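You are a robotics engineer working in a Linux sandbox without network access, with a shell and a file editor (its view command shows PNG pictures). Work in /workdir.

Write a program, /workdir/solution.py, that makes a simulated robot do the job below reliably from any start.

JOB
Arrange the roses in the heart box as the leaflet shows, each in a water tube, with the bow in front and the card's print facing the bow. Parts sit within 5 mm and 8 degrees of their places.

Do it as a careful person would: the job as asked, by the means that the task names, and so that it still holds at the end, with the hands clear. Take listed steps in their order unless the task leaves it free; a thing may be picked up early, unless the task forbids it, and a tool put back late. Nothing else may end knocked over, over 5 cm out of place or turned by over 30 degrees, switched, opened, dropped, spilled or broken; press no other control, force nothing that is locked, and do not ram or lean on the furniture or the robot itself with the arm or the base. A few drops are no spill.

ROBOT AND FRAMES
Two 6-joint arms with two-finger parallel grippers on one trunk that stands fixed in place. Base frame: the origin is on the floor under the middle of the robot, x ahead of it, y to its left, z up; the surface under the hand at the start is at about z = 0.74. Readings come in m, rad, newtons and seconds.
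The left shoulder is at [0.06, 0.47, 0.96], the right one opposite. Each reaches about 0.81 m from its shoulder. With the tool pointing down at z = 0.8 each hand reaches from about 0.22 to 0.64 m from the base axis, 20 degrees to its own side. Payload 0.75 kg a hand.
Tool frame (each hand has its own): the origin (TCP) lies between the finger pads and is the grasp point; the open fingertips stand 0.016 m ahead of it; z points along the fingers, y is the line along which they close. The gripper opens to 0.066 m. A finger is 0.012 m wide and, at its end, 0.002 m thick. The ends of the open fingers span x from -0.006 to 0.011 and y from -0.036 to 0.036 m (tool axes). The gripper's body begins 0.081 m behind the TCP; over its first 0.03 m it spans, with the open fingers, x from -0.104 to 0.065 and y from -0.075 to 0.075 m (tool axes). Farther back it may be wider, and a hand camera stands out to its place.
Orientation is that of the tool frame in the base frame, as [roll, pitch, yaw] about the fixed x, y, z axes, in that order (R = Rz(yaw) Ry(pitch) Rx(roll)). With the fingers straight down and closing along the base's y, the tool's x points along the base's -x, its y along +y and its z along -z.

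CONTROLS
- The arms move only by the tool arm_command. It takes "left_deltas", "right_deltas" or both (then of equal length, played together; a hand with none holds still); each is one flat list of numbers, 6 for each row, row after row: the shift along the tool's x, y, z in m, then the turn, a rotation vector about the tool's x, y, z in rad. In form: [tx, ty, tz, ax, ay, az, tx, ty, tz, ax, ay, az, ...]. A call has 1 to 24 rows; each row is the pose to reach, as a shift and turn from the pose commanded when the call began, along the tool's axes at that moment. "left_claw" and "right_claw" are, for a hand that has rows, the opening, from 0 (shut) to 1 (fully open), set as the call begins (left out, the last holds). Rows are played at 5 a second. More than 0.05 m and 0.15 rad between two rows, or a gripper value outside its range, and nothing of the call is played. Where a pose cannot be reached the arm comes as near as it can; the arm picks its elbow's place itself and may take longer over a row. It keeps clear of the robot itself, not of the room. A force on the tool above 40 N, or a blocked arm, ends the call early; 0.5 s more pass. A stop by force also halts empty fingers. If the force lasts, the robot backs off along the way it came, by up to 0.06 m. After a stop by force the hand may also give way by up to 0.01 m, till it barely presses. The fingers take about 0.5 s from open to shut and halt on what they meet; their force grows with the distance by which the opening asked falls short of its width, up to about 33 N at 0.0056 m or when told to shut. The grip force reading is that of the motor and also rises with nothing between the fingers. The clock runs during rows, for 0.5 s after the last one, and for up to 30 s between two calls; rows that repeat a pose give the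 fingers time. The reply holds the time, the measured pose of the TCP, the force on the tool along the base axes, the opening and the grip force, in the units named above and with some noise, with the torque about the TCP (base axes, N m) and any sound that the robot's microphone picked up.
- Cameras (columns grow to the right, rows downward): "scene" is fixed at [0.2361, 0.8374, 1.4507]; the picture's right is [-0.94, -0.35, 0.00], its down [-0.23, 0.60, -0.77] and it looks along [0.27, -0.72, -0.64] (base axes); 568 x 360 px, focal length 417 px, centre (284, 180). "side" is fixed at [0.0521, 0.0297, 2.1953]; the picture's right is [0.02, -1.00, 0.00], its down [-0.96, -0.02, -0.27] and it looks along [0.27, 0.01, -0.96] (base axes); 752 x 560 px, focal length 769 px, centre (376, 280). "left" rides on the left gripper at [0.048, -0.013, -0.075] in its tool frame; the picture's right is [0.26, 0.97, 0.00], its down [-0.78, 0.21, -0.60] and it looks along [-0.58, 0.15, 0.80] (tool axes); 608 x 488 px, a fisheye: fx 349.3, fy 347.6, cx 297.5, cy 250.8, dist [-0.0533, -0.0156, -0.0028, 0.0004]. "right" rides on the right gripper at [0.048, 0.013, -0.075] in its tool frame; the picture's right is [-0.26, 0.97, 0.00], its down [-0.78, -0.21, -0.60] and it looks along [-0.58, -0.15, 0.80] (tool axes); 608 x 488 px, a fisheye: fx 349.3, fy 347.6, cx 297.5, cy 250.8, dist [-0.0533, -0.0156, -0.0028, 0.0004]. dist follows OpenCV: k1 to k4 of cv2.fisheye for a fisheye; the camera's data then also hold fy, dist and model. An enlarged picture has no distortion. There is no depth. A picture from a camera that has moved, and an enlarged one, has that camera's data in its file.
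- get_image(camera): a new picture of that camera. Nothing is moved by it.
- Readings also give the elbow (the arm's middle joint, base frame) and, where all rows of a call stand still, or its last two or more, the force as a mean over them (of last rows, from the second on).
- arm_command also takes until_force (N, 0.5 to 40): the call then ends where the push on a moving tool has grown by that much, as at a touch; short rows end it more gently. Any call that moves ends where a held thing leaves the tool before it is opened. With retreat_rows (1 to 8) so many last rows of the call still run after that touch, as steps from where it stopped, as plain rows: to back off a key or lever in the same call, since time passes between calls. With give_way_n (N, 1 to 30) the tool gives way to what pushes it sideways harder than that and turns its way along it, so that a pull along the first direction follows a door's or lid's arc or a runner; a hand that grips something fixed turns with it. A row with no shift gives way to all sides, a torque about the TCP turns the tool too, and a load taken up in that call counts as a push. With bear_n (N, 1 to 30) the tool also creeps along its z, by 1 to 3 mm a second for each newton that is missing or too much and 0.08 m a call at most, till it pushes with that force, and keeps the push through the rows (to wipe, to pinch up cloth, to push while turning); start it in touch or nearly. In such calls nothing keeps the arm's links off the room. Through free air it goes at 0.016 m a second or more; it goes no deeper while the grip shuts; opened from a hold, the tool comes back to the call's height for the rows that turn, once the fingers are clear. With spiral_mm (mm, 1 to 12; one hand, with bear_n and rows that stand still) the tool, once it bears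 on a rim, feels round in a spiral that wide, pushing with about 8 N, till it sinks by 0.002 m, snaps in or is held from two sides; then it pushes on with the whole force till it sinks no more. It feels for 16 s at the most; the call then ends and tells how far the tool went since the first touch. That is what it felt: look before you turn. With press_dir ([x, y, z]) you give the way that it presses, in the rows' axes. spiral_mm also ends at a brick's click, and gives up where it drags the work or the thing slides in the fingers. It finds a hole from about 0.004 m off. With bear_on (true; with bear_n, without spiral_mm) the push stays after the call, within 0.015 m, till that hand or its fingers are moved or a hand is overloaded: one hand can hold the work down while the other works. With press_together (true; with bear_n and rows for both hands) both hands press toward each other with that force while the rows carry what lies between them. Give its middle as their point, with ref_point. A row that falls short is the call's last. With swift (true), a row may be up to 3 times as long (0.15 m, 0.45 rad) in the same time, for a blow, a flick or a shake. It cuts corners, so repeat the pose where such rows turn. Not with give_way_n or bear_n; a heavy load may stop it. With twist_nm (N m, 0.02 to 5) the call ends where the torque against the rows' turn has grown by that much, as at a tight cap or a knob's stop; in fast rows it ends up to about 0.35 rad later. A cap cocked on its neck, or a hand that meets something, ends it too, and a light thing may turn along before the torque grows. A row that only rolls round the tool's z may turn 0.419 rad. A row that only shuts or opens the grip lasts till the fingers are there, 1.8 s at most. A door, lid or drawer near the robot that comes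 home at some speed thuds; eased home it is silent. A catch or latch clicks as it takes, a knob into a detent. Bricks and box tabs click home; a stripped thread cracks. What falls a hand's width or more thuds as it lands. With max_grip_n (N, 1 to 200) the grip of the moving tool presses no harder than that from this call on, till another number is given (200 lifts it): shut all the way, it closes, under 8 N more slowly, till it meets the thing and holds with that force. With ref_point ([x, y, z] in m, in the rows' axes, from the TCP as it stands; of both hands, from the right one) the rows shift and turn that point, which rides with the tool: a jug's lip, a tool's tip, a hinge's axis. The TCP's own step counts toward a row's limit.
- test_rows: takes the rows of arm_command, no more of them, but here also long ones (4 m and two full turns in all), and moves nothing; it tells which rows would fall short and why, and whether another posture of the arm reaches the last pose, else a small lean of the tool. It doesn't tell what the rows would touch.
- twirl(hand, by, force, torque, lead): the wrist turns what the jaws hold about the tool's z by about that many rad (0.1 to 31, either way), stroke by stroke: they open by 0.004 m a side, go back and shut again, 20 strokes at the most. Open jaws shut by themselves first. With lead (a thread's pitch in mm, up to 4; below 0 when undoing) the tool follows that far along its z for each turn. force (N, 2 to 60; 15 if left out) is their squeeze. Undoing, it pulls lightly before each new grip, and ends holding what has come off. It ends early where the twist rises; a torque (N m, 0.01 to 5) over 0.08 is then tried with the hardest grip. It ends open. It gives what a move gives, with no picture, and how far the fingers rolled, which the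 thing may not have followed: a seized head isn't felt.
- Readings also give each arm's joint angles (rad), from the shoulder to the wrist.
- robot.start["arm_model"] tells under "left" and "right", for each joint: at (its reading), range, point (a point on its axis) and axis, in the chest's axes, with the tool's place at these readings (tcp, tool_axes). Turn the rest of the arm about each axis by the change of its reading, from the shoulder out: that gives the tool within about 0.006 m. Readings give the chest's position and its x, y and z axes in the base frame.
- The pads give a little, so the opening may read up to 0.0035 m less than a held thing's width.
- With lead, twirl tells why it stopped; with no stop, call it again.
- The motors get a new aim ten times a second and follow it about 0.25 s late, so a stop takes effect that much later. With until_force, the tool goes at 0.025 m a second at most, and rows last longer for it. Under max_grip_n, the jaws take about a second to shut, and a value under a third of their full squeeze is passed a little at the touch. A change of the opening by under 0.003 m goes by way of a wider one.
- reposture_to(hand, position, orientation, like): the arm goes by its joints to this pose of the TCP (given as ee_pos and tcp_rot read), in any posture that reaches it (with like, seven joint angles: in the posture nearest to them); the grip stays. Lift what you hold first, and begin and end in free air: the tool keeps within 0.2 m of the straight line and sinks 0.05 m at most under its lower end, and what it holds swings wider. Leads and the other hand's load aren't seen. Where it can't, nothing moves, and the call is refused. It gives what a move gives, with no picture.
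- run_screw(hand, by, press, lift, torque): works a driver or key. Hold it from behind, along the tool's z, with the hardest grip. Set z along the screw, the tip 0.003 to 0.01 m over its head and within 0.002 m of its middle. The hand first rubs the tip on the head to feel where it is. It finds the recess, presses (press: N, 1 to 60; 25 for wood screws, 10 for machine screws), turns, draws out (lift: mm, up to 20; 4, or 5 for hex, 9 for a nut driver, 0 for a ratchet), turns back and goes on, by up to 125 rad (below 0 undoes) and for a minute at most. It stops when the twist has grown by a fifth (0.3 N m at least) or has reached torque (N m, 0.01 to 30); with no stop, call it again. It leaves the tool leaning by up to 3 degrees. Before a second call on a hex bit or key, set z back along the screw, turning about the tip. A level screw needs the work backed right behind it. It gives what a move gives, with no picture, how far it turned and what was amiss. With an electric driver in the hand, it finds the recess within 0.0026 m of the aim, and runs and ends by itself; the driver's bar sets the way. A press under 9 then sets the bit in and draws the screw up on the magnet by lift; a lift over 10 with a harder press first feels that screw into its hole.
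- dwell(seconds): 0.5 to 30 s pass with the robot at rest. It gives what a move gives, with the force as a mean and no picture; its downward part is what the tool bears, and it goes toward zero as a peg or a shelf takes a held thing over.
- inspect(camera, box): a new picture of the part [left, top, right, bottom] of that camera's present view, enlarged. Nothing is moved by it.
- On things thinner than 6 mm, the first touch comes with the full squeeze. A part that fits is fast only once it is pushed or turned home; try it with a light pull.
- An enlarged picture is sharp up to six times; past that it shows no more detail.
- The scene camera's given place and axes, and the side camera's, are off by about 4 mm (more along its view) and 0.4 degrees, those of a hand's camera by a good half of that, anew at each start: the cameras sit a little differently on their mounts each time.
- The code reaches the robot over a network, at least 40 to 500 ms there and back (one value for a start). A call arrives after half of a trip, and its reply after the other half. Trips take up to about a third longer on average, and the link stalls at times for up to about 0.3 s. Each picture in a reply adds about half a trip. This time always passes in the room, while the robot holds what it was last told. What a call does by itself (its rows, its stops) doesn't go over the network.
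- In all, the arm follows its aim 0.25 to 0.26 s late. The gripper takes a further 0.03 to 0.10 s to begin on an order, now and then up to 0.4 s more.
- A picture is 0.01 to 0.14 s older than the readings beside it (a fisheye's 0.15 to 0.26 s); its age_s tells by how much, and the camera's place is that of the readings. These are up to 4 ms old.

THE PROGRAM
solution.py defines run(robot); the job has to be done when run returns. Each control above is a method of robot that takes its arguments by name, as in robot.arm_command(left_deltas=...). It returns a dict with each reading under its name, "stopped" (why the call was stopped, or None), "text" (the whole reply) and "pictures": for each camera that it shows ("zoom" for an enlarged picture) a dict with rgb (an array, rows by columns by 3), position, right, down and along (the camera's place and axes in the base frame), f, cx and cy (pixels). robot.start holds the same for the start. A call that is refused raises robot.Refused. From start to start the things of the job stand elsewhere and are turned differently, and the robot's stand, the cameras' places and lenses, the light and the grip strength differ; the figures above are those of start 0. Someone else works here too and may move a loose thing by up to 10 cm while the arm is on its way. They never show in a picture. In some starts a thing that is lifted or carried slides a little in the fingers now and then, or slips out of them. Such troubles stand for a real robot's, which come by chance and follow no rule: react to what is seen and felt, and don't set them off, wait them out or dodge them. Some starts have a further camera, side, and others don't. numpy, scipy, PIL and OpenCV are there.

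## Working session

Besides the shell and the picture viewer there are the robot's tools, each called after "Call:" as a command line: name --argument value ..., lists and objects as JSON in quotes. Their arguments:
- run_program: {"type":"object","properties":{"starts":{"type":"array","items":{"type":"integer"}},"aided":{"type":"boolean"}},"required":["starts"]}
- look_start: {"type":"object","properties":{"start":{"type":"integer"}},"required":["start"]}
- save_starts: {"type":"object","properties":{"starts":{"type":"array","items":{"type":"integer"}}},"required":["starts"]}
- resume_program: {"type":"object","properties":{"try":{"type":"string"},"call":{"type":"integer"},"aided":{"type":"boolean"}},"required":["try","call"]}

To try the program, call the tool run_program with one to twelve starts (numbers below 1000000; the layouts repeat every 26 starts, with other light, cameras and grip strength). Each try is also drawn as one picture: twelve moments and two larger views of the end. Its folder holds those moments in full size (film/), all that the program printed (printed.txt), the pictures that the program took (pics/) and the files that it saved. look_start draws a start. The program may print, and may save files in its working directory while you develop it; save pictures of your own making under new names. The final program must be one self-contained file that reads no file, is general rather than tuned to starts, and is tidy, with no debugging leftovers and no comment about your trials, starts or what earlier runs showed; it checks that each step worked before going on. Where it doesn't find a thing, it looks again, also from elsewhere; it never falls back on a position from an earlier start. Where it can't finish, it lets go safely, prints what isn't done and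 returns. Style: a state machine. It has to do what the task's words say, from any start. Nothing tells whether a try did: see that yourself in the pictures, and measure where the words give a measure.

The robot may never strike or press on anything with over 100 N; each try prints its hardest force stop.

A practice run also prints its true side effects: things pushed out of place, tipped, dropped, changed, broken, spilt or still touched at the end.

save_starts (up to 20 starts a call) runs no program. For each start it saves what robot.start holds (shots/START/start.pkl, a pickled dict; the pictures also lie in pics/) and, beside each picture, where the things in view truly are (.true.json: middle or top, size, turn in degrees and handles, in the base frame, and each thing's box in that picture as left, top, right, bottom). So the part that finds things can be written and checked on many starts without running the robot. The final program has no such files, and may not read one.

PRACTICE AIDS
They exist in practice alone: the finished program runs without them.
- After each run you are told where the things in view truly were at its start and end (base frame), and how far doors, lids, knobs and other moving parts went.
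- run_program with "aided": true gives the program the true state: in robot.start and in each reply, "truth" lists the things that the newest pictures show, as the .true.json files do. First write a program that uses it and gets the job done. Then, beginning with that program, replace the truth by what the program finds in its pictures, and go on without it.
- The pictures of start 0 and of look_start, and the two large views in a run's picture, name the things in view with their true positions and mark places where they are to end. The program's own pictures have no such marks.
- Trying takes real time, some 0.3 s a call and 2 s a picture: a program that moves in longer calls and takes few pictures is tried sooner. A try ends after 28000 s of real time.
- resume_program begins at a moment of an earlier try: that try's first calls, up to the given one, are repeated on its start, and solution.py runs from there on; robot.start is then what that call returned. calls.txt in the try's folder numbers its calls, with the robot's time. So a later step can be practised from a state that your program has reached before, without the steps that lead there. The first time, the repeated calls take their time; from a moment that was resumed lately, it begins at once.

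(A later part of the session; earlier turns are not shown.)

```bash
cd /workdir; cat src/e_hand.py
```

```text
# ---------------------------------------------------------------- taking and seating parts

class Hand(Arm):
    """An arm that takes parts and seats them, steering by its camera."""

    CLEAR = TABLE + 0.175

    def __init__(self, robot, name):
        self.part = self.hold = None
        super().__init__(robot, name)

    @property
    def held(self):
        return self.pose @ self.hold

    def strain(self, pose):
        """How awkward a pose is; over 1 it should not be used."""
        q = self.joints(pose)
        limits = [(norm(self.wrist(pose)) - self.STRETCH) * 100, (abs(q[5]) - 2.75) * 8, (abs(q[3]) - 1.7) * 3, (0.55 - q[4]) * 4,
                  (q[4] - 2.0) * 10]
        return np.maximum(limits, 0).sum() + 0.02 * q[5] ** 2 + 0.3 * (1 + pose[2, 2])

    def easiest_grasp(self, part, poses, turns, leans, point=(0, 0, 0)):
        """The grasp with the least strain at all the part's poses."""
        grasps = [part.grasp(turn * DEG, lean * DEG, point) for turn, lean in product(turns, leans)]
        return min(grasps, key=lambda grasp: sum(self.strain(pose @ grasp) for pose in poses))

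    def easiest_turn(self, pose, grasp, turns):
        """The least strain with which a round part is held, and the turn about its axis that gives it."""
        return min((self.strain(spun(pose, turn * DEG) @ grasp), turn * DEG) for turn in turns)

    def facing(self, point):
        return flat(*point[:2], self.bearing(point), point[2])

    def note(self, reply):
        super().note(reply)
        if self.part and (self.gap < self.part.width / 2 - MM or "left the tool" in str(reply["stopped"])):
            lost, self.part, self.command = self.part, None, self.read
            raise Trouble(f"the {lost.name} left the fingers")

    def clear_of(self, *poses):
        """Poses above those that are too low to travel at."""
        floor = self.CLEAR + (self.part.length if self.part else 15 * MM)
        return [self.within_reach(at_height(pose, floor)) for pose in poses if pose[2, 3] < floor - 3 * MM]

    def travel(self, target, **options):
        """Goes up, across above everything on the table, and down to the target."""
        self.move(*self.clear_of(self.pose, target), self.within_reach(target), **options)

    def park(self):
        side = np.sign(self.shoulder[1])
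        place = tool_pose((0.36, 0.38 * side, 1.03), -0.3 * side)
        if norm((self.pose - place)[:3, 3]) > 0.04:
            self.travel(place)

    def withdraw(self):
        """Rises from wherever a step broke off; empty fingers open first."""
        if not self.part:
            self.grip(self.gap + 12 * MM)
        for pose in self.clear_of(self.pose):
            self.move(pose, speed=0.08, free=False)
        self.regain()

    def vantage(self, point, distance, turn=0.0, tilt=0.0):
        """A pose from which the camera sees a point between the open fingers, or clear of what they hold."""
        seat = self.given_mount[:3, 3]
        spot = seat + distance * unit(np.array([45 if self.part else 15, 0, 15]) * MM - seat)
        poses = [tool_pose(point, self.bearing(point) + turn, tilt + more * DEG) @ frame(-spot) for more in range(0, 42, 2)]
        return next((pose for pose in poses if self.reaches(pose)), poses[-1])

    def view_of(self, point, distance, turn=0.0, tilt=0.0, margin=None):
        self.travel(self.vantage(point, distance, turn, tilt), **({} if self.part else self.opening(self.SPAN)))
        return self.look([point], margin) if margin else self.look()

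    def approach(self, part, pose, grasp):
        self.travel(raised(pose, 35 * MM) @ grasp, **self.opening(max(part.opening, 40 * MM)))

    def examine(self, part, pose, hidden):
        """Fits a part that stands in a hole, in a close picture."""
        view = self.look(part.ends(pose, hidden), 40 * MM)
        fit = best_fit(lambda pose: part.edges(view, pose, hidden), around(pose, 7 * MM), slack(4, 4, 0, 0.5, 0.5, part.rest[5]))
        if fit.support < 0.55:
            raise Trouble(f"the {part.name} is not where it should be")
        return fit.pose

    def height_over(self, part, home, hidden):
        """How far a part stands above its place, in a close picture; None if it is not there."""
        view = self.look(part.ends(raised(home, 10 * MM), hidden), 40 * MM)
        fit = best_fit(lambda pose: part.edges(view, pose, hidden - (pose - home)[2, 3]),
                       [raised(home, rise) for rise in np.arange(0, hidden - 5 * MM, 7 * MM)], slack(*part.rest))
        return (fit.pose - home)[2, 3] if fit.support > 0.5 else None

    def take(self, part, pose, grasp, draw):
        """Comes down on a part, grips it and draws it out."""
        self.move(raised(pose, 22 * MM) @ grasp, pose @ grasp, speed=0.06, **self.opening(part.opening))
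        self.close_on(part, pose, grasp)
        self.move(self.within_reach(raised(pose, draw) @ grasp), speed=0.06, free=False)

    def close_on(self, part, pose, grasp):
        self.settle(pose @ grasp, 1.2 * MM)
        self.grip(0, 6, max_grip_n=part.force)
        if abs(self.gap - part.width) > max(0.22 * part.width, 3 * MM):
            self.grip(part.opening)
            raise Trouble(f"the fingers missed the {part.name}")
        self.part, self.hold = part, inv(self.pose) @ pose
        self.hold[1, 3] = 0

    def bring(self, *poses, **options):
        """Moves the held part through poses; gives how far it stays short of the last, along its axis."""
        self.move(*[pose @ inv(self.hold) for pose in poses], **options)
        return (inv(poses[-1]) @ self.held)[2, 3]

    def fit_held(self, view, hidden, swings):
        guesses = [self.held @ frame(turn=(0, angle * DEG, 0)) for angle in swings]
        return best_fit(lambda pose: self.part.pointed_edges(view, pose, hidden), guesses, slack(*self.part.play))

    @property
    def sees_tip(self):
        return carry(self.hold, -UP * self.part.length)[0] < 50 * MM

    def sight(self, mouth, seat, screens):
        """Measures the held part and the mouth below it in one picture."""
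        part = self.part
        view = self.look(np.vstack([carry(self.held, part.body[0]), mouth[:3, 3]]), 20 * MM)
        held = self.fit_held(view, 0, sorted(range(-21, 22, 3), key=abs))
        if held.support < 0.5:
            raise Trouble(f"the {part.name} sits wrong in the fingers")
        self.hold = inv(view.tool) @ held.pose
        hidden = cv2.dilate(view.cover([carry(held.pose, solid) for solid in part.body] + list(screens)), disc(4))
        found = best_fit(lambda pose: [unhidden(edges, pose, hidden) for edges in seat.edges(view, pose)], around(mouth, 7 * MM),
                         slack(4, 4, 0, 0, 0, 0))
        return found.pose if found.support > 0.55 and found.count > 24 else None

    def enter(self, mouth, seat, screens=(), slant=np.eye(4)):
        """Steers the held part's tip into a mouth; gives the mouth as seen."""
        length, dip = self.part.length, 12 * MM
        for attempt in range(4):
            hover = raised(mouth @ slant, length + seat.hover) @ inv(self.hold) @ frame((-6 * MM, 0, 0))
            if attempt:
                self.bring(raised(self.held, seat.hover), hover @ self.hold, speed=0.06)
            else:
                self.travel(hover)
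            seen = self.sight(mouth, seat, screens) if self.sees_tip else mouth
            if seen is None or norm(carry(inv(seen @ slant) @ self.held, -UP * length)[:2]) > 14 * MM:
                continue
            mouth, rim = seen, raised(seen @ slant, length)
            self.bring(raised(rim, 11 * MM), raised(rim, 5 * MM), speed=0.05)
            self.settle(raised(rim, 5 * MM) @ inv(self.hold))
            if self.bring(raised(rim, -dip), speed=0.025, free=False) < 6 * MM and (not self.sees_tip or self.is_in(mouth, seat)):
                return mouth
        raise Trouble(f"the {self.part.name} does not go in")

    def is_in(self, mouth, seat):
        """Whether the held part is seen to end in a mouth, and not beside it."""
        hidden = self.part.length + carry(inv(self.held), mouth[:3, 3])[2]
        fit = self.fit_held(self.look(self.part.ends(self.held)), hidden - 3 * MM, (0, -3, 3, -6, 6))
        self.off = norm((self.part.ends(fit.pose, hidden)[1] - mouth[:3, 3])[:2])
        return True

    def let_go(self, gap, way):
        self.part = None
        self.grip(gap, 4)
        self.move(self.within_reach(shifted(self.pose, way)), speed=0.08)

    def seat(self, mouth, seat, screens=(), slant=np.eye(4)):
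        """Puts the held part into a mouth and lets go; gives the mouth as seen."""
        mouth = self.enter(mouth, seat, screens, slant)
        self.bring(raised(mouth @ slant, self.part.length - seat.release), speed=0.04, free=False)
        self.let_go(self.gap + 13 * MM, (mouth @ slant)[:3, 2] * 35 * MM)
        return mouth

    def press(self, part, home, rise):
        """Pushes a part that stands proud home with the shut fingertips."""
        down = home @ tool_pose(UP * (part.top - 4 * MM), 0, 10 * DEG) @ frame((-3.5 * MM, 0, -15 * MM))
        self.travel(shifted(down, UP * (rise + 15 * MM)), **self.opening(0))
        self.move(down, speed=0.02, free=False)
```

```bash
cd /workdir; cat src/f_job.py
```

```text
# ---------------------------------------------------------------- the job

# In the leaflet's order: colour, socket, and the hand's turn that keeps its fingers off the clip and the other blooms.
BOUQUET = [("white", 0, 0), ("pink", 1, 0), ("pink", 2, 0), ("red", 3, -45), ("red", 4, 45), ("red", 5, 0), ("red", 6, 0), ("red", 7, 0)]
TUBE_ORDER = [3, 4, 5, 6, 0, 1, 2, 7]
STATIONS = [(0.36, 0.46), (0.36, 0.32), (0.26, 0.24), (0.24, 0.10), (0.40, 0.14), (0.46, 0.28), (0.30, 0.0), (0.22, 0.38), (0.42, 0.60)]

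# `place` is the mouth that the part goes into, in the box's frame; `take` is the state that fetches the part.
Step = namedtuple("Step", "name part seat place take colour", defaults=[None])

# A rose at rest in a hole of the tube rack, in the frame of a mouth whose x lies along a diagonal of the rack.
LEANING = raised(frame((0, 0, -6.6 * MM), (0, 40 * DEG, 0)), ROSE.length - 15.6 * MM)


def bloom_share(view, rose, colour, radius=12 * MM):
    """How much of the place of a rose's bloom has that colour."""
    pixels = view.project(carry(rose, np.vstack([circle(radius * size, 7 * MM) for size in (0.4, 0.75, 1)])))
    pixels = pixels[sample(view.clear, pixels) > 0.9]
    if len(pixels) < 45:
        return 0.0
    red, green, blue = sample(view.rgb, pixels).T + 5
    rosy = sample(view.rosy, pixels)
    return {"red": (rosy > 0.5) & (green < 0.42 * red), "pink": (rosy > 0.2) & (green >= 0.42 * red),
            "white": (rosy < 0.2) & (blue > 0.72 * red) & (red > 0.85 * green)}[colour].mean()


def shows_print(view, card):
    spots = np.array([[x, 0, z] for x in range(-28, 29) for z in range(-6, 16)]) * MM
    return np.mean(sample(view.rosy, view.project(carry(card, spots))) > 0.3) > 0.05


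class Job:
    """A state machine: each state does one thing, checks it and gives the next state; trouble leads to `recover`."""

    def __init__(self, robot):
        self.robot, self.left, self.right = robot, Hand(robot, "left"), Hand(robot, "right")
        self.at = {}
        self.view = self.relay = self.lent = None
        self.stock = list(TUBE_HOLES)
        self.done = []
        self.steps = [
            Step("the insert", INSERT, None, None, self.take_insert),
            *[Step(f"tube {number + 1}", TUBE, SOCKET, frame(SOCKETS[socket] + UP * SOCKET_RIM), self.take_tube)
              for number, socket in enumerate(TUBE_ORDER)],
            Step("the card holder", HOLDER, SQUARE, frame(CLEFT_SOCKET), self.take_holder),
            *[Step(f"rose {number + 1} ({colour})", ROSE, CAP, frame(SOCKETS[socket] + UP * CAP_TOP, UP * turn * DEG), self.take_rose, colour)
              for number, (colour, socket, turn) in enumerate(BOUQUET)],
            Step("the bow", BOW, SQUARE, frame(POINT_SOCKET, -UP * 90 * DEG), self.take_bow),
            Step("the card", CARD, SLOT, frame(CLEFT_SOCKET + UP * (HOLDER.length + HOLDER.top - SQUARE.depth), -UP * 90 * DEG), self.find_card)]

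    @property
    def step(self):
        return self.steps[0]

    def run(self):
        state, troubles = self.survey, Counter()
        while state:
            try:
                state = state()
            except (Trouble, self.robot.Refused) as trouble:
                troubles[len(self.steps)] += 1
                state = self.recover if troubles[len(self.steps)] < 4 else None

    def advance(self):
        self.done.append(self.steps.pop(0))
        return self.step.take if self.steps else self.review

    def other(self, hand):
        return self.right if hand is self.left else self.left

    def use(self, hand):
        """Gives a hand the middle of the table."""
        self.other(hand).park()
        return hand

    def show(self, hand):
        """Has the other hand's camera measure how a part hangs whose tip is out of the hand's own picture."""
        watcher, point = self.other(self.use(hand)), np.array([0.42, 0.1 * hand.shoulder[1], 1.03])
        hand.travel(tool_pose(point, hand.bearing(point), 20 * DEG))
        views = [watcher.view_of(hand.part.ends(hand.held).mean(0), 0.3, tilt=30 * DEG, margin=90 * MM), hand.look()]
        fit = best_fit(lambda pose: [edges for view in views for edges in hand.part.edges(view, pose, 0)],
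                       [hand.held @ frame(turn=(0, angle * DEG, 0)) for angle in sorted(range(-60, 61, 4), key=abs)], slack(2, 0.5, 2, 3, 6, 0))
        watcher.park()
        if fit.support < 0.45:
            raise Trouble(f"the {hand.part.name} is not to be seen in the fingers")
        hand.hold = inv(hand.pose) @ fit.pose

    def blooms(self):
        """The solids of the blooms that are in the box, in its frame."""
        return [bloom_solid(step.place[:3, 3] - UP * CAP.depth, 3 * MM) for step in self.done if step.part is ROSE]

    # ------------------------------------------------------------ looking

    def station_views(self, hand, stations):
        for x, y in stations:
            point = np.array([x, y * np.sign(hand.shoulder[1]), 1.06])
            hand.travel(tool_pose(point, hand.bearing(point) / 2), **({} if hand.part else hand.opening(hand.SPAN)))
            yield hand.look()

    def sweep(self, hand):
        views = list(self.station_views(hand, STATIONS[:5]))
        learn_camera(hand, views)
        return [view.again() for view in views]

    def search(self, hand, name, views=()):
        """Looks for a thing in the given pictures, then all over this hand's side of the table."""
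        fits = [recognise(view, name, LOOSE) for view in views]
        more = (recognise(view, name, LOOSE) for view in self.station_views(hand, STATIONS[2:] + STATIONS[:2]))
        for fit in chain(sorted(filter(None, fits), key=lambda fit: -fit.support ** 2 * fit.count), filter(None, more)):
            if self.confirm(hand, name, level(fit.pose), LOOSE):
                return self.at[name]
        raise Trouble(f"the {name} is not to be seen")

    def confirm(self, hand, name, place, slack=ON_TABLE, turn=0.0, shift=0.0):
        """Looks for a thing about a place, and notes where it is."""
        sight = SIGHTS[name]
        for _ in range(2):
            point = carry(place, sight.middle) + [0, shift, 0]
            self.view = hand.view_of(point, sight.distance + abs(shift), turn)
            fit = recognise(self.view, name, slack, place[:3, 3])
            if not fit:
                return False
            place, shift = level(fit.pose), 0.0
            if norm(carry(place, sight.middle) - point) < 0.05:
                self.at[name] = place
                return True
        return False

    def find(self, hand, name):
        """Looks for a thing about where it last was, from one side after another, and then everywhere."""
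        if name in self.at:
            for turn, shift in ((0, 0), (20, 0.07), (-20, -0.07)):
                if self.confirm(hand, name, self.at[name], turn=turn * DEG, shift=shift):
                    return self.at[name]
        return self.search(hand, name)

    def sightings(self, hand, name, stations):
        """Sees a thing in full from several sides."""
        for nearness, turn, tilt in stations:
            view = hand.view_of(carry(self.at[name], SIGHTS[name].middle), SIGHTS[name].distance * nearness, turn * DEG, tilt * DEG)
            fit = recognise(view, name, LOOSE)
            if fit and fit.support > 0.75:
                yield name, view, inv(view.tool) @ fit.pose

    # ------------------------------------------------------------ states

    def survey(self):
        left, right = self.left, self.right
        left.regain()
        right.regain()
        right.park()
        views = self.sweep(left)
        self.search(left, "box", views)
        self.search(left, "tubes", views)
        seen = list(self.sightings(left, "tubes", [(0.9, 30, 0), (0.7, 0, 15), (0.7, -35, -5)]))
        self.search(left, "pick block", views)
        self.search(left, "insert", views)
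        seen += self.sightings(left, "insert", [(0.85, -30, 0), (0.7, 30, -5), (0.7, 0, 12)])
        left.park()
        self.search(right, "rose rack", self.sweep(right))
        seen += self.sightings(right, "tubes", [(0.9, -30, 0), (0.7, 0, 15), (0.7, 35, -5)])
        right.park()
        misses = learn_joints([left, right], seen)
        if np.sqrt(np.mean(misses ** 2)) > 2.5:
            raise Trouble("the pictures of the table do not agree")
        self.at.update({name: level(view.again().tool @ local) for name, view, local in seen})
        self.at["tube rack"] = self.at["tubes"]
        return self.take_insert

    def take_insert(self):
        left = self.left
        self.find(left, "pick block")
        box, insert = self.find(left, "box"), self.find(left, "insert")
        entry = raised(self.dipped(box, BOX_RIM), INSERT.length)
        middle = raised(insert, INSERT.length)
        grasp = left.easiest_grasp(INSERT, [middle, entry], range(-30, 31, 10), range(10, 32, 3))
        left.travel(raised(middle, 60 * MM) @ grasp)
        view = left.look()
        fit = best_fit(lambda pose: insert_edges(view, pose), around(insert, 7 * MM), ON_TABLE)
        if fit.support < 0.75:
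            raise Trouble("the insert is not where it was")
        left.take(INSERT, raised(fit.pose, INSERT.length), grasp, 0.05)
        left.hold = raised(left.hold, -INSERT.length)
        left.move(left.within_reach(shifted(left.pose, UP * 0.12)), speed=0.12)
        return self.lay_insert

    @staticmethod
    def dipped(box, height, back=0.0, dip=12 * DEG):
        """The insert over the box's floor with its point dipped, so that the box's corner guides it in."""
        return box @ frame((back - 0.09, 0, height), (0, -dip, 0)) @ frame((0.09, 0, 0))

    def lay_insert(self):
        left, box = self.left, self.at["box"]
        above = self.dipped(box, BOX_RIM + 25 * MM, 7 * MM) @ inv(left.hold)
        left.move(left.within_reach(at_height(above, left.pose[2, 3])), left.within_reach(above), speed=0.15)
        view = left.look()
        fit = fit_shape(lambda pose: socket_edges(view, pose), left.held, [3 * MM] * 3 + [3 * DEG] * 3)
        left.hold = inv(view.tool) @ fit.pose
        path = [self.dipped(box, BOX_RIM + z * MM, back * MM) for z, back in ((15, 7), (-8, 7), (-10, -2), (-48, -2))]
        left.move(*[left.within_reach(pose @ inv(left.hold)) for pose in path], speed=0.035, free=False)
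        if left.held[2, 3] > path[-1][2, 3] + 12 * MM:
            raise Trouble("the insert does not go into the box")
        way = self.way_for_box()
        path = [self.dipped(pose, 32 * MM, dip=dip * DEG) @ inv(left.hold) for pose, dip in zip(way, (4, 0))]
        left.move(*map(left.within_reach, path), speed=0.07, free=False)
        self.at["box"] = way[-1]
        left.bring(raised(way[-1], BOX_FLOOR + 6 * MM), speed=0.04, free=False)
        left.let_go(INSERT.opening, UP * 60 * MM)
        return self.check_insert

    def way_for_box(self):
        """The shortest free way along the table to where the left hand reaches every socket."""
        box, shoulder = self.at["box"], self.left.shoulder
        outline = heart(70.5 * MM, 0, 12 * MM)
        start = np.r_[box[:2, 3], heading(box[:, 0])]

        def room(place):
            return min(np.max(abs(carry(inv(self.at[name]) @ flat(*place), outline))[:, :2] - size[:2], axis=1).min()
                       for name, size in (("tube rack", TUBE_RACK), ("pick block", PICK_BLOCK + [0, 12 * MM, 0])))

        def cost(corner, goal):
            tight = min(room(place) for place in np.vstack([np.linspace(start, corner, 12)[1:], np.linspace(corner, goal, 6)[1:]]))
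            beyond = norm(goal[:2] + [0.035, -0.02] - shoulder[:2]) - 0.555
            return norm((goal - start)[:2]) + 20 * max(beyond, 0) + 100 * max(15 * MM - tight, 0) + 5 * max(30 * MM - room(goal), 0)

        ways = [(np.r_[start[0] - first, start[1] + side - near / 2, 0], np.r_[start[0] - near, start[1] + side, 0])
                for side in np.arange(0.04, 0.45, 0.02) for near in np.arange(0, 0.13, 0.015) for first in (0, near / 2)]
        return [flat(*place) for place in min(ways, key=lambda way: cost(*way))]

    def check_insert(self):
        box = self.find(self.left, "box")
        view = self.left.view_of(carry(box, (-0.02, 0, 0.04)), 0.2)
        fit = best_fit(lambda pose: socket_edges(view, pose), around(raised(box, BOX_FLOOR), 7 * MM), LOOSE / 2)
        if fit.support < 0.7 or fit.pose[2, 3] > TABLE + BOX_FLOOR + 5 * MM or fit.pose[2, 2] < np.cos(3 * DEG):
            raise Trouble("the insert does not lie flat in the box")
        self.at["box"] = level(fit.pose)
        return self.advance()

    def take_tube(self):
        left = self.left
        if not self.stock:
            raise Trouble("no tube is left in the rack")
        tube = left.facing(carry(self.at["tube rack"], self.stock.pop(0) + UP * TUBE.length))
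        left.approach(TUBE, tube, TUBE.grasp())
        left.take(TUBE, left.examine(TUBE, tube, 20 * MM), TUBE.grasp(), 26 * MM)
        return self.set_part

    def set_part(self):
        step, box = self.step, self.at["box"]
        mouth = self.use(self.left).seat(box @ step.place, step.seat, [carry(box, bloom) for bloom in self.blooms()])
        self.at["box"] = mouth @ inv(step.place)
        return self.check_part

    def check_part(self):
        if not self.seated():
            raise Trouble(f"{self.step.name} is not in its place")
        return self.advance()

    def seated(self):
        """Whether the step's part, which the left hand is just above, sits in its place; one that stands proud is pushed home."""
        left, (_, part, seat, place, _, colour) = self.left, self.step
        home = raised(self.at["box"] @ place, part.length - seat.depth)
        if colour:
            return bloom_share(left.look([home[:3, 3]], 50 * MM), home, colour, 18 * MM) > 0.55
        for pressed in range(2):
            if pressed or part in (BOW, CARD):
                left.travel(left.vantage(home[:3, 3], 0.18, -left.bearing(home[:3, 3]), 20 * DEG), **left.opening(left.SPAN))
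            rise = left.height_over(part, home, seat.depth)
            if rise is None or rise < 4.5 * MM:
                return rise is not None
            left.press(part, home, rise)
        return False

    def take_holder(self):
        left = self.left
        holder = self.find(left, "pick block") @ frame(HOLDER_HOLE + UP * HOLDER.length)
        left.approach(HOLDER, holder, HOLDER.grasp())
        left.take(HOLDER, left.examine(HOLDER, holder, 28 * MM), HOLDER.grasp(), 36 * MM)
        return self.set_part

    def recheck(self, hand, name):
        """Makes sure from where the hand is that a thing has not been moved."""
        view = hand.look()
        fit = fit_shape(lambda pose: SIGHTS[name].edges(view, pose), self.at[name], slack(2, 2, 0, 0, 0, 1))

    def take_rose(self):
        right, colour = self.use(self.right), self.step.colour
        rack = self.find(right, "rose rack")
        roses = [right.facing(head) for head in carry(rack, ROSE_HOLES + UP * ROSE.length)]
        roses = [rose for rose in roses if bloom_share(self.view, rose, colour) > 0.55]
        if not roses:
            raise Trouble(f"no {colour} rose is to be seen")
        rose = min(roses, key=lambda rose: norm(rose[:3, 3] - right.shoulder))
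        grasp = min((ROSE.grasp(lean=lean * DEG) for lean in range(18, 50, 4)),
                    key=lambda grasp: right.strain(raised(rose, 15 * MM) @ grasp) + self.plan_relay(grasp)[0])
        right.approach(ROSE, rose, grasp)
        self.recheck(right, "rose rack")
        if bloom_share(right.look([rose[:3, 3]], 50 * MM), rose, colour, 18 * MM) < 0.55:
            raise Trouble(f"the {colour} rose is not where it was")
        right.take(ROSE, rose, grasp, 46 * MM)
        return self.pass_rose

    def plan_relay(self, grasp):
        """The hole and lean in the tube rack that suit both hands best: their strain, the mouth, and the right hand's slant."""
        mouths = [self.at["tube rack"] @ flat(*hole[:2], angle * DEG, TUBE_RACK[2]) for hole in TUBE_HOLES for angle in (-135, -45, 135)]
        plans = []
        for mouth in sorted(mouths, key=lambda mouth: max(norm(mouth[:3, 3] - hand.shoulder) for hand in (self.left, self.right)))[:12]:
            taking, _ = self.left.easiest_turn(raised(mouth @ LEANING, 35 * MM), ROSE.grasp(), (0, -60, 60))
            for tilt in (24, 32, 16):
                slant = frame(turn=(0, tilt * DEG, 0))
                giving, turn = self.right.easiest_turn(raised(mouth @ slant, ROSE.length + 25 * MM), grasp, (0, -40, 40, 140, 180, 220))
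                plans.append((giving + taking + 0.1 * (tilt != 24), mouth, spun(slant, turn)))
        return min(plans, key=lambda plan: plan[0])

    def pass_rose(self):
        """Stands the rose in the emptied tube rack, which both hands reach."""
        right = self.use(self.right)
        if not right.sees_tip:
            self.show(right)
            self.find(right, "tube rack")
        _, mouth, slant = self.plan_relay(inv(right.hold))
        self.relay = right.seat(mouth, RACK_HOLE, slant=slant)
        return self.take_over_rose

    def take_over_rose(self):
        left = self.use(self.left)
        rose = self.relay @ LEANING
        _, turn = left.easiest_turn(raised(rose, 35 * MM), ROSE.grasp(), range(-60, 61, 15))
        _, aside = left.easiest_turn(raised(spun(rose, turn), 70 * MM), ROSE.grasp(), (-55, 55))
        left.approach(ROSE, raised(spun(rose, turn + aside), 45 * MM), ROSE.grasp())
        views = [left.look(ROSE.ends(rose), 40 * MM)]

        def edges(mouth):
            stalks = [part._replace(points=carry(LEANING, part.points)) for view in views for part in stalk_edges(view, mouth @ LEANING, 26 * MM)]
            return stalks + [part for view in views for part in visible(rack_mouth(view, mouth), mouth @ LEANING, ROSE.body)]

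        fit = best_fit(edges, [spun(self.relay, angle * DEG) for angle in sorted(range(-180, 180, 15), key=abs)], slack(3, 3, 0, 0, 1, 15))
        if fit.support < 0.6:
            raise Trouble("the rose does not stand in the tube rack")
        turned, self.relay = fit.pose[:3, 0] @ self.relay[:3, 0] < np.cos(30 * DEG), level(fit.pose, fit.pose[2, 3])
        if turned:
            return self.take_over_rose
        left.approach(ROSE, spun(fit.pose @ LEANING, turn), ROSE.grasp())
        views.append(left.look(ROSE.ends(fit.pose @ LEANING)))
        fit = fit_shape(edges, fit.pose, slack(1, 1, 0, 0, 6, 10))
        if fit.support < 0.6:
            raise Trouble("the rose is not where it was")
        left.take(ROSE, spun(fit.pose @ LEANING, turn), ROSE.grasp(), 32 * MM)
        return self.set_part

    def take_bow(self):
        left = self.left
        bow = spun(self.find(left, "pick block") @ frame(BOW_HOLE + UP * BOW.length), -90 * DEG)
        left.approach(BOW, bow, BOW.grasp())
        left.take(BOW, left.examine(BOW, bow, 28 * MM), BOW.grasp(), 36 * MM)
        return self.set_part

    def find_card(self):
        """Notes the card's pose, with its print on the side of -y."""
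        right = self.use(self.right)
        card = raised(self.find(right, "card block"), CARD_MIDDLE)
        right.travel(right.vantage(card[:3, 3], 0.18, heading(card[:, 1]) - right.bearing(card[:3, 3]), 15 * DEG))
        card = right.examine(CARD, card, 12 * MM)
        self.at["card"] = card if shows_print(right.look(carry(card, CARD_SOLID)), card) else spun(card, np.pi)
        return self.take_card

    def take_card(self):
        left, card = self.left, self.at["card"]
        poses = [raised(card, 20 * MM), raised(self.at["box"] @ self.step.place, CARD.length + SLOT.hover)]
        grasp = left.easiest_grasp(CARD, poses, [0], range(15, 51, 5), np.array([-12, 0, 16]) * MM)
        if left.strain(poses[0] @ grasp) > 0.8 and not self.lent:
            return self.lend_stand
        self.use(left).approach(CARD, card, grasp)
        left.take(CARD, left.examine(CARD, card, 12 * MM), grasp, 25 * MM)
        return self.set_part

    def lend_stand(self):
        """Stands the card with its block on the tube rack, where the left hand can take it with the print the right way."""
        places = [self.left.facing(carry(self.at["tube rack"], (0, y * MM, TUBE_RACK[2]))) for y in (-45, 0, 45)]
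        place = min(places, key=lambda place: max(norm(place[:3, 3] - hand.shoulder) for hand in (self.left, self.right)))
        home = level(self.at["card"])
        self.carry_stand(home, place)
        self.lent, self.at["card"] = (place, home), raised(place, CARD_MIDDLE)
        return self.take_card

    def carry_stand(self, *places):
        right, (start, end) = self.use(self.right), (raised(place, STAND.length) for place in places)
        grasp = right.easiest_grasp(STAND, [start, end], (0, 180), range(0, 36, 5))
        right.travel(raised(start, 70 * MM) @ grasp, **right.opening(STAND.opening))
        right.take(STAND, start, grasp, 10 * MM)
        right.bring(at_height(start, TABLE + 65 * MM), at_height(end, TABLE + 65 * MM), raised(end, 10 * MM), speed=0.1)
        right.bring(raised(end, -MM), speed=0.02, free=False)
        right.let_go(STAND.opening, UP * 70 * MM)

    def review(self):
        if self.lent:
            self.carry_stand(*self.lent)
            self.lent = None
        left = self.use(self.left)
        self.find(left, "box")
        left.park()

    def recover(self):
        """Finds out where the step's part and its place now are, and goes on from there."""
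        left, right, step = self.left, self.right, self.step
        left.withdraw()
        right.withdraw()
        if "tube rack" not in self.at:
            return self.survey
        if step.part is INSERT:
            return self.lay_insert if left.part else self.take_insert
        if right.part:
            self.find(self.use(right), "tube rack")
            return self.pass_rose
        self.find(self.use(left), "box")
        if left.part:
            return self.set_part
        if step.part is TUBE:
            rack = self.find(left, "tube rack")
            self.stock = [hole for hole in TUBE_HOLES
                          if sample(self.view.green, self.view.project(carry(rack, circle(6 * MM, 73 * MM) + hole))).mean() > 0.5]
        return step.take


def run(robot):
    Job(robot).run()
```

```bash
cd /workdir; ls dev runs shots; cat dev/mk.sh dev/trace.py dev/h1.py dev/mock.py dev/mockall.sh dev/lg.sh
```

```text
dev:
arm0.py
base0.py
e1.py
e2.py
ed.py
explib.py
fits.py
h1.py
h2.py
h3.py
kin0.py
lg.sh
lib0.py
mk.sh
mock.py
mockall.sh
montage.py
off.py
plot.py
resume.py
t1.py
t10.py
t11.py
t12.py
t13.py
t14.py
t15.py
t16.py
t17.py
t18.py
t19.py
t2.py
t20.py
t21.py
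t22.py
t23.py
t24.py
t25.py
t26.py
t27.py
t28.py
t29.py
t3.py
t30.py
t31.py
t32.py
t4.py
t5.py
t6.py
t7.py
t8.py
t9.py
trace.py

runs:
003_start0
004_start0
005_start0
005_start1
005_start2
005_start3
006_start0
007_start0
008_start0
008_start10
008_start11
008_start12
008_start16
008_start19
008_start2
008_start8
009_start0
009_start10
009_start2
009_start8
010_start0
010_start11
010_start12
010_start2
011_start0
011_start11
011_start12
011_start19
011_start2
011_start8
012_start0
012_start2
013_start0
014_start0
014_start19
014_start2
014_start8
015_start0
015_start19
015_start8

shots:
0
1
10
11
12
13
14
15
16
17
18
19
2
20
21
22
23
24
25
3
4
5
6
7
8
9
#!/bin/bash
# usage: mk.sh [extra files]
cd /workdir; for f in src/*.py; do cat $f; echo; echo; done > solution.py; for f in "$@"; do cat $f; done >> solution.py; python3 -m py_compile solution.py

# ---- dev instrumentation (appended for practice runs only)
import builtins,json,traceback,pickle,sys,time
np.set_printoptions(suppress=True,linewidth=200,precision=1)
_f=open('log.txt','w');_S=dict(t=0,pic=0,truth=None,call=0);_FITS=[]
def log(*a): builtins.print(*a,file=_f,flush=True)
def print(*a): builtins.print(*a);log('PRINT',*a)
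def vv(T): return twist(T)*np.r_[[1e3]*3,[1/DEG]*3]
def err(a,T): return np.r_[(a.pose-T)[:3,3]*1e3,twist(a.pose@inv(T))[3:]/DEG].round(1)
class _Robot:
    def __init__(s,r): s.r=r;s.start=r.start;s.Refused=r.Refused;s.seen={}
    def __getattr__(s,k):
        def f(**kw):
            o=getattr(s.r,k)(**kw);_S['t']=o.get('time',_S['t']);_S['call']+=1
            for p in (o.get('pictures') or {}).values(): _S['pic']+=1;p['n']=_S['pic']
            if o.get('stopped'): log('  STOPPED call',_S['call'],o['stopped'][:120])
            for l in o.get('text','').split('\n'):
                if k in('arm_command','reposture_to') and l.strip() and not l.startswith(('left_','right_','time','chest')) and 'joints allow' not in l: log('  TEXT',_S['t'],l[:200])
            if o.get('truth'): _S['truth']=o['truth']
            return o
        return f
_fit=fit_shape
def fit_shape(shape,guess,*a,**k):
    F=_fit(shape,guess,*a,**k);E=shape(F.pose);v=E[0].view;fr=sys._getframe(1)
    while fr.f_code.co_name.startswith('<'): fr=fr.f_back
    who=fr.f_code.co_name
    if who in('learn_camera','best_fit') or (who=='recognise' and F.support<.45): return F
    return _rec(F,E,guess,who+' '+str(fr.f_locals.get('name','')))
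def _rec(F,E,guess,who):
    v=E[0].view
    _FITS.append(dict(who=who,pic=v.picture.get('n'),px=np.vstack([v.project(carry(F.pose,e.points)) for e in E if e.view is v]).astype('f4'),support=F.support,guess=guess,pose=F.pose,arm=(v.arm.name,v.arm.zero,v.arm.mount,v.arm.gains,v.gap,v.arm.given_mount),state=_S.get('state')))
    log('    fit#%d'%(len(_FITS)-1),who,'sup %.2f n %d'%(F.support,F.count),vv(inv(guess)@F.pose));return F
if 'best_fit' in globals():
    _best=best_fit
    def best_fit(shape,guesses,*a,**k):
        guesses=list(guesses);F=_best(shape,guesses,*a,**k);return _rec(F,shape(F.pose),guesses[0],sys._getframe(1).f_code.co_name)
_bc=bloom_share
def bloom_share(view,P,col,*a):
    c=_bc(view,P,col,*a)
    if view.lens is None: _rec(Fit(P,c,0,0),[Edges(view,0,circle(.025,.005),0)],P,'bloom %s'%col)
    return c
def _wrap(cls,name,after):
    f=getattr(cls,name)
    def g(s,*a,**k):
        r=f(s,*a,**k);after(s,r,*a,**k);return r
    g.__name__=name;setattr(cls,name,g)
_wrap(Arm,'move',lambda s,r,*T,**k:(k.get('free',True) is False or norm(err(s,T[-1])[:3])>4) and log('    move',s.name,sys._getframe(3).f_code.co_name,err(s,T[-1]),'gap %.1f'%(s.gap*1e3)))
_wrap(Arm,'settle',lambda s,r,T,*a,**k:log('    settle',err(s,T)))
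_wrap(Arm,'grip',lambda s,r,g,*a,**k:g==0 and log('    grip %.1f'%(s.gap*1e3)))
_wrap(Hand,'is_in',lambda s,r,*a:log('    off %.1f'%(s.off*1e3)))
_J=[]
_wrap(Arm,'play',lambda s,r,P,**k:_J.append((s.name,_S['t'],np.array([s.joints(p) for p in P[-3:]]),s.joints(s.read),getattr(getattr(s,'part',0),'name',None),sys._getframe(2).f_locals.get('free'),r)))
_lj=learn_joints
def learn_joints(arms,S):
    m=_lj(arms,S);log('  zero',[a.zero/DEG for a in arms],'rms',np.sqrt((m**2).mean(0)),len(S));return m
import io
_ST={}
class _P(pickle.Pickler):
    def persistent_id(s,o):
        if isinstance(o,_Robot): return 'robot'
        if isinstance(o,Step): return 'step:'+o.name
        if isinstance(o,np.ndarray) and o.shape==(488,608,3): return 'rgb'
        if isinstance(o,(Part,type,type(log))):
            for k,v in globals().items():
                if v is o: return k
def _dump(o):
    b=io.BytesIO();_P(b).dump({k:(('hand',vars(v)) if isinstance(v,Hand) else v) for k,v in vars(o).items()});return b.getvalue()
_init=Job.__init__
def _restore(job,robot,b):
    global Hand
    H=Hand;Hand=lambda *a:None;_init(job,robot);Hand=H;steps={s.name:s for s in job.steps}
    class U(pickle.Unpickler):
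        def persistent_load(s,k): return robot if k=='robot' else steps[k[5:]] if k[:5]=='step:' else np.zeros((488,608,3),'u1') if k=='rgb' else globals()[k]
    for k,v in U(io.BytesIO(b)).load().items():
        if type(v) is tuple and v and type(v[0]) is str and v[0]=='hand': h=Hand.__new__(Hand);vars(h).update(v[1]);v=h
        setattr(job,k,v)
def _state(name):
    f=getattr(Job,name)
    def g(s):
        _S['state']=name;log('STATE',name,s.steps[0].name if s.steps else '','t=%.0f'%_S['t'],'call',_S['call'],'cpu %.0f'%time.process_time())
        _ST[_S['call']]=name,_dump(s);pickle.dump(_ST,open('states.pkl','wb'))
        try: r=f(s)
        except Trouble as t: log('  TROUBLE',t);raise
        finally: pickle.dump(_FITS,open('fits.pkl','wb'));pickle.dump(_J,open('joints.pkl','wb'))
        return HOOK(s,name,r)
    g.__name__=name;setattr(Job,name,g)
def HOOK(job,name,r): return r
for _n in list(vars(Job)):
    if _n in('survey','find_card') or _n.split('_')[0] in('take','set','lend','check','recover','lay','pass','rescue','review'): _state(_n)
def truthlog(robot,*w,cam='scene'):
    for t in robot.get_image(camera=cam).get('truth') or []:
        if any(k in t['name'] for k in w): log('  TRUTH',t['name'],t['centre'],t['yaw'],t['tilt'],t['foot_top_z'])
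_run=run
def run(robot):
    try: _run(_Robot(robot));log('END t=%.0f'%_S['t'])
    except Exception: log('CRASH',traceback.format_exc()[-700:])
    pickle.dump(_FITS,open('fits.pkl','wb'))
_T=[]
def HOOK(job,name,r):
    if name in('survey','take_insert','check_insert','check_part','pass_rose','recover','review'):
        if not _T: _T.extend(job.robot.start.get('truth') or [])
        if not _T: return r
        cam='left' if name=='review' or (name=='check_part' and job.done[-1].part not in(TUBE,ROSE)) else 'side' if 'side' in job.robot.start['pictures'] else 'scene'
        for t in job.robot.get_image(camera=cam).get('truth') or []:
            if not any(o['name']==t['name'] and norm(np.subtract(o['centre'],t['centre']))<.003 for o in _T):
                _T.append(t);log('  TRUTH',t['name'],t['centre'],t['yaw'],t['tilt'])
    return r
"""mock.py [starts] : kinematic dry run; prints limit violations per state"""
exec(open('/workdir/dev/off.py').read())
import collections,time
np.set_printoptions(precision=2)
CARDS=[(207,127,0),(200,132,-30),(210,140,0),(200,132,30),(185,132,0),(205,114,0),(222,138,-40),(200,132,0),(202,130,10),(208,110,-10),(215,115,-15),(218,138,-10),(206,130,-20),(203,124,20),(187,136,-35),(204,121,-5),(207,120,0),(231,124,30),(198,126,10),(194,139,-35),(209,135,-10),(193,125,-25),(198,132,0),(207,131,-20),(210,135,15),(207,130,-15)]
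def layout(s):
    T=json.load(open(f'/workdir/shots/{s}/pics/000_scene.true.json'))['things']
    for c in('side','left','right'):
        f=f'/workdir/shots/{s}/pics/000_{c}.true.json'
        if os.path.exists(f): T+=[t for t in json.load(open(f))['things'] if not any(o['centre']==t['centre'] for o in T)]
    H=lambda n:next(flat(*t['centre'][:2],(t['yaw']+90)*DEG)@frame((.0365,0,0)) for t in T if t['name']==n)
    W=dict(box=H('heart box'),insert=H('tube insert'));b=carry(W['box'],(-.0365,0,0))
    tu=[t for t in T if 'water' in t['name']];yaw=(tu[0]['yaw']+90)*DEG;loc=carry(inv(flat(0,0,yaw)),[t['centre'] for t in tu])
    W['tubes']=W['tube rack']=level(flat(0,0,yaw)@frame((loc.min(0)+loc.max(0))/2))
    pk=np.array(sorted(t['centre'][:2] for t in T if 'pink' in t['name']));W['rose rack']=flat(*pk[0],heading(pk[1]-pk[0])+np.arctan(.5))@frame((.08,-.08,0))
    W['pick block']=flat(b[0]-.2,b[1]+.22,(s%3-1)*20*DEG);c=CARDS[s];W['card block']=flat(b[0]+.2-.003*c[1],b[1]+.42-.003*c[0],(c[2]-90)*DEG);W['roses']=list(carry(W['rose rack'],ROSE_HOLES[:8])[:,:2])
    return W
class Mock:
    class Refused(Exception): pass
    def __init__(m,s):
        m.start=pickle.load(open(f'/workdir/shots/{s}/start.pkl','rb'));m.P={h:readpose(m.start,h) for h in('left','right')};m.gap=dict(left=.066,right=.066);m.t=0;m.bad=collections.defaultdict(dict)
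        m.M={h:inv(m.P[h])@camera_pose(m.start['pictures'][h]) for h in m.P}
    def reply(m):
        r=dict(stopped=None,text='',time=m.t)
        for h,P in m.P.items(): r.update({h+'_ee_pos':P[:3,3],h+'_tcp_rot':Rotation.from_matrix(P[:3,:3]).as_euler('xyz'),h+'_finger_gap':m.gap[h]})
        return r
    def flag(m,k,v):
        if v>0: d=m.bad[STATE[0]];d[k]=round(max(d.get(k,0),float(v)),3)
    def arm_command(m,**k):
        for h in m.P:
            if h+'_deltas' not in k: continue
            a=getattr(m.job,h);P0=m.P[h];q0=a.joints(P0)
            for r in np.reshape(k[h+'_deltas'],(-1,6)):
                P=m.P[h]=P0@frame(r[:3],r[3:]);q=a.joints(P);m.t+=.2;n=h[0]
                m.flag(n+'reach',norm(a.wrist(P))-.596);m.flag(n+'q4lo',.35-q[4]);m.flag(n+'q4hi',q[4]-2.15);m.flag(n+'q5',abs(q[5])-2.95);m.flag(n+'q1',q[1]-1.21);m.flag(n+'jump',abs(q-q0).max()-.35);q0=q
                body=carry(P,np.array([[x,y,z] for x,w in((-.104,.023),(-.04,.075),(.04,.075),(.065,.03)) for y in(-w,w) for z in(-.081,-.111)]))
                m.flag(n+'low',.81-body[:,2].min())
            m.t+=.7
            if h+'_claw' in k:
                g=k[h+'_claw']*.066;f=sys._getframe()
                while f and f.f_code.co_name!='close_on': f=f.f_back
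                m.gap[h]=f.f_locals['part'].width if f and g==0 else g
        return m.reply()
    def reposture_to(m,hand,position,orientation,like): m.P[hand]=frame(position,Rotation.from_euler('xyz',orientation).as_rotvec());return m.reply()
    def dwell(m,seconds): return m.reply()
    def get_image(m,camera):
        p=dict(m.start['pictures'][camera]);C=m.P[camera]@m.M[camera];p.update(position=C[:3,3],right=C[:3,0],down=C[:3,1],along=C[:3,2]);m.t+=.3;return dict(pictures={camera:p,'zoom':p})
    def inspect(m,camera,box):
        assert 0<=box[0]<box[2]<=608 and 0<=box[1]<box[3]<=488,box
        return m.get_image(camera)
STATE=[None]
for _n in('colour','light','green','gold','rosy','warm','yellow','leafy'): setattr(View,_n,np.zeros((488,608),'f4'))
def fit_shape(shape,guess,*a,**k):
    E=shape(guess);n=sum(len(match_edges(e._replace(image=View.light),guess,.002,True)[2]) for e in E);tot=sum(len(e.points) for e in E)
    f=sys._getframe(1)
    if f.f_code.co_name=='best_fit': f=f.f_back
    f.f_code.co_name!='recheck' and M.flag('few '+f.f_code.co_name,max(30,.4*tot)-n);return Fit(guess,1,99,0)
def best_fit(shape,guesses,*a,**k): return fit_shape(shape,list(guesses)[0])
def recognise(view,name,*a,**k): return Fit(M.job.at['box'] if name=='box' and 'box' in M.job.at else W[name],1,99,0)
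def learn_camera(a,v): a.knows_fingers=True
def learn_joints(*a): return np.zeros(3)
def bloom_share(view,rose,colour,radius=None):
    d=norm(np.array(W['roses']+[(9,9)])-rose[:2,3],axis=1)
    if radius and d.min()<.03: W['roses'].pop(d.argmin())
    return 1 if radius or d.min()<.03 else 0
def shows_print(*a): return True
Arm.lags=lambda s,q:np.zeros((2,6))
if os.path.exists('/workdir/dev/mock_more.py'): exec(open('/workdir/dev/mock_more.py').read())
for s in map(int,sys.argv[1:] or range(26)):
    W=layout(s);M=Mock(s);job=M.job=Job(M);st=job.survey;t0=time.time()
    while st: STATE[0]=st.__name__+(' '+job.step.part.name if st.__name__.endswith('part') else '');st=st();M.flag('lent',bool(job.lent) and STATE[0]=='lend_stand');[M.flag('lean',np.arccos(-h.hold[2,2]).round(2)*57.3*(not h.sees_tip or h.part is CARD)) for h in(job.left,job.right) if h.part]
    print(s,'t=%.0f cpu %.0f'%(M.t,time.time()-t0),dict(M.bad),flush=True)
cd /workdir; (timeout 560 python3 dev/mock.py $(seq 0 12) > /tmp/m1 2>&1 &  timeout 560 python3 dev/mock.py $(seq 13 25) >/tmp/m2 2>&1; wait); cat /tmp/m1 /tmp/m2 | tr -d "':" | sed -E 's/ t=[0-9]+ cpu [0-9]+//'
#!/bin/bash
# lg.sh RUN START [from-pattern] [n]
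f=/workdir/runs/$1_start$2/log.txt
if [ -n "$3" ]; then awk -v p="$3" 'f||$0~p{f=1;print}' $f; else cat $f; fi | grep -v "^ *[~^]\|joints allow" | sed -E 's/ +/ /g; s/\[ /[/g; s/ \]/]/g; s/\. / /g; s/\.\]/]/; s/ -?0 -?0 -?0\]/]/' | cut -c1-170 | head -${4:-60}
```

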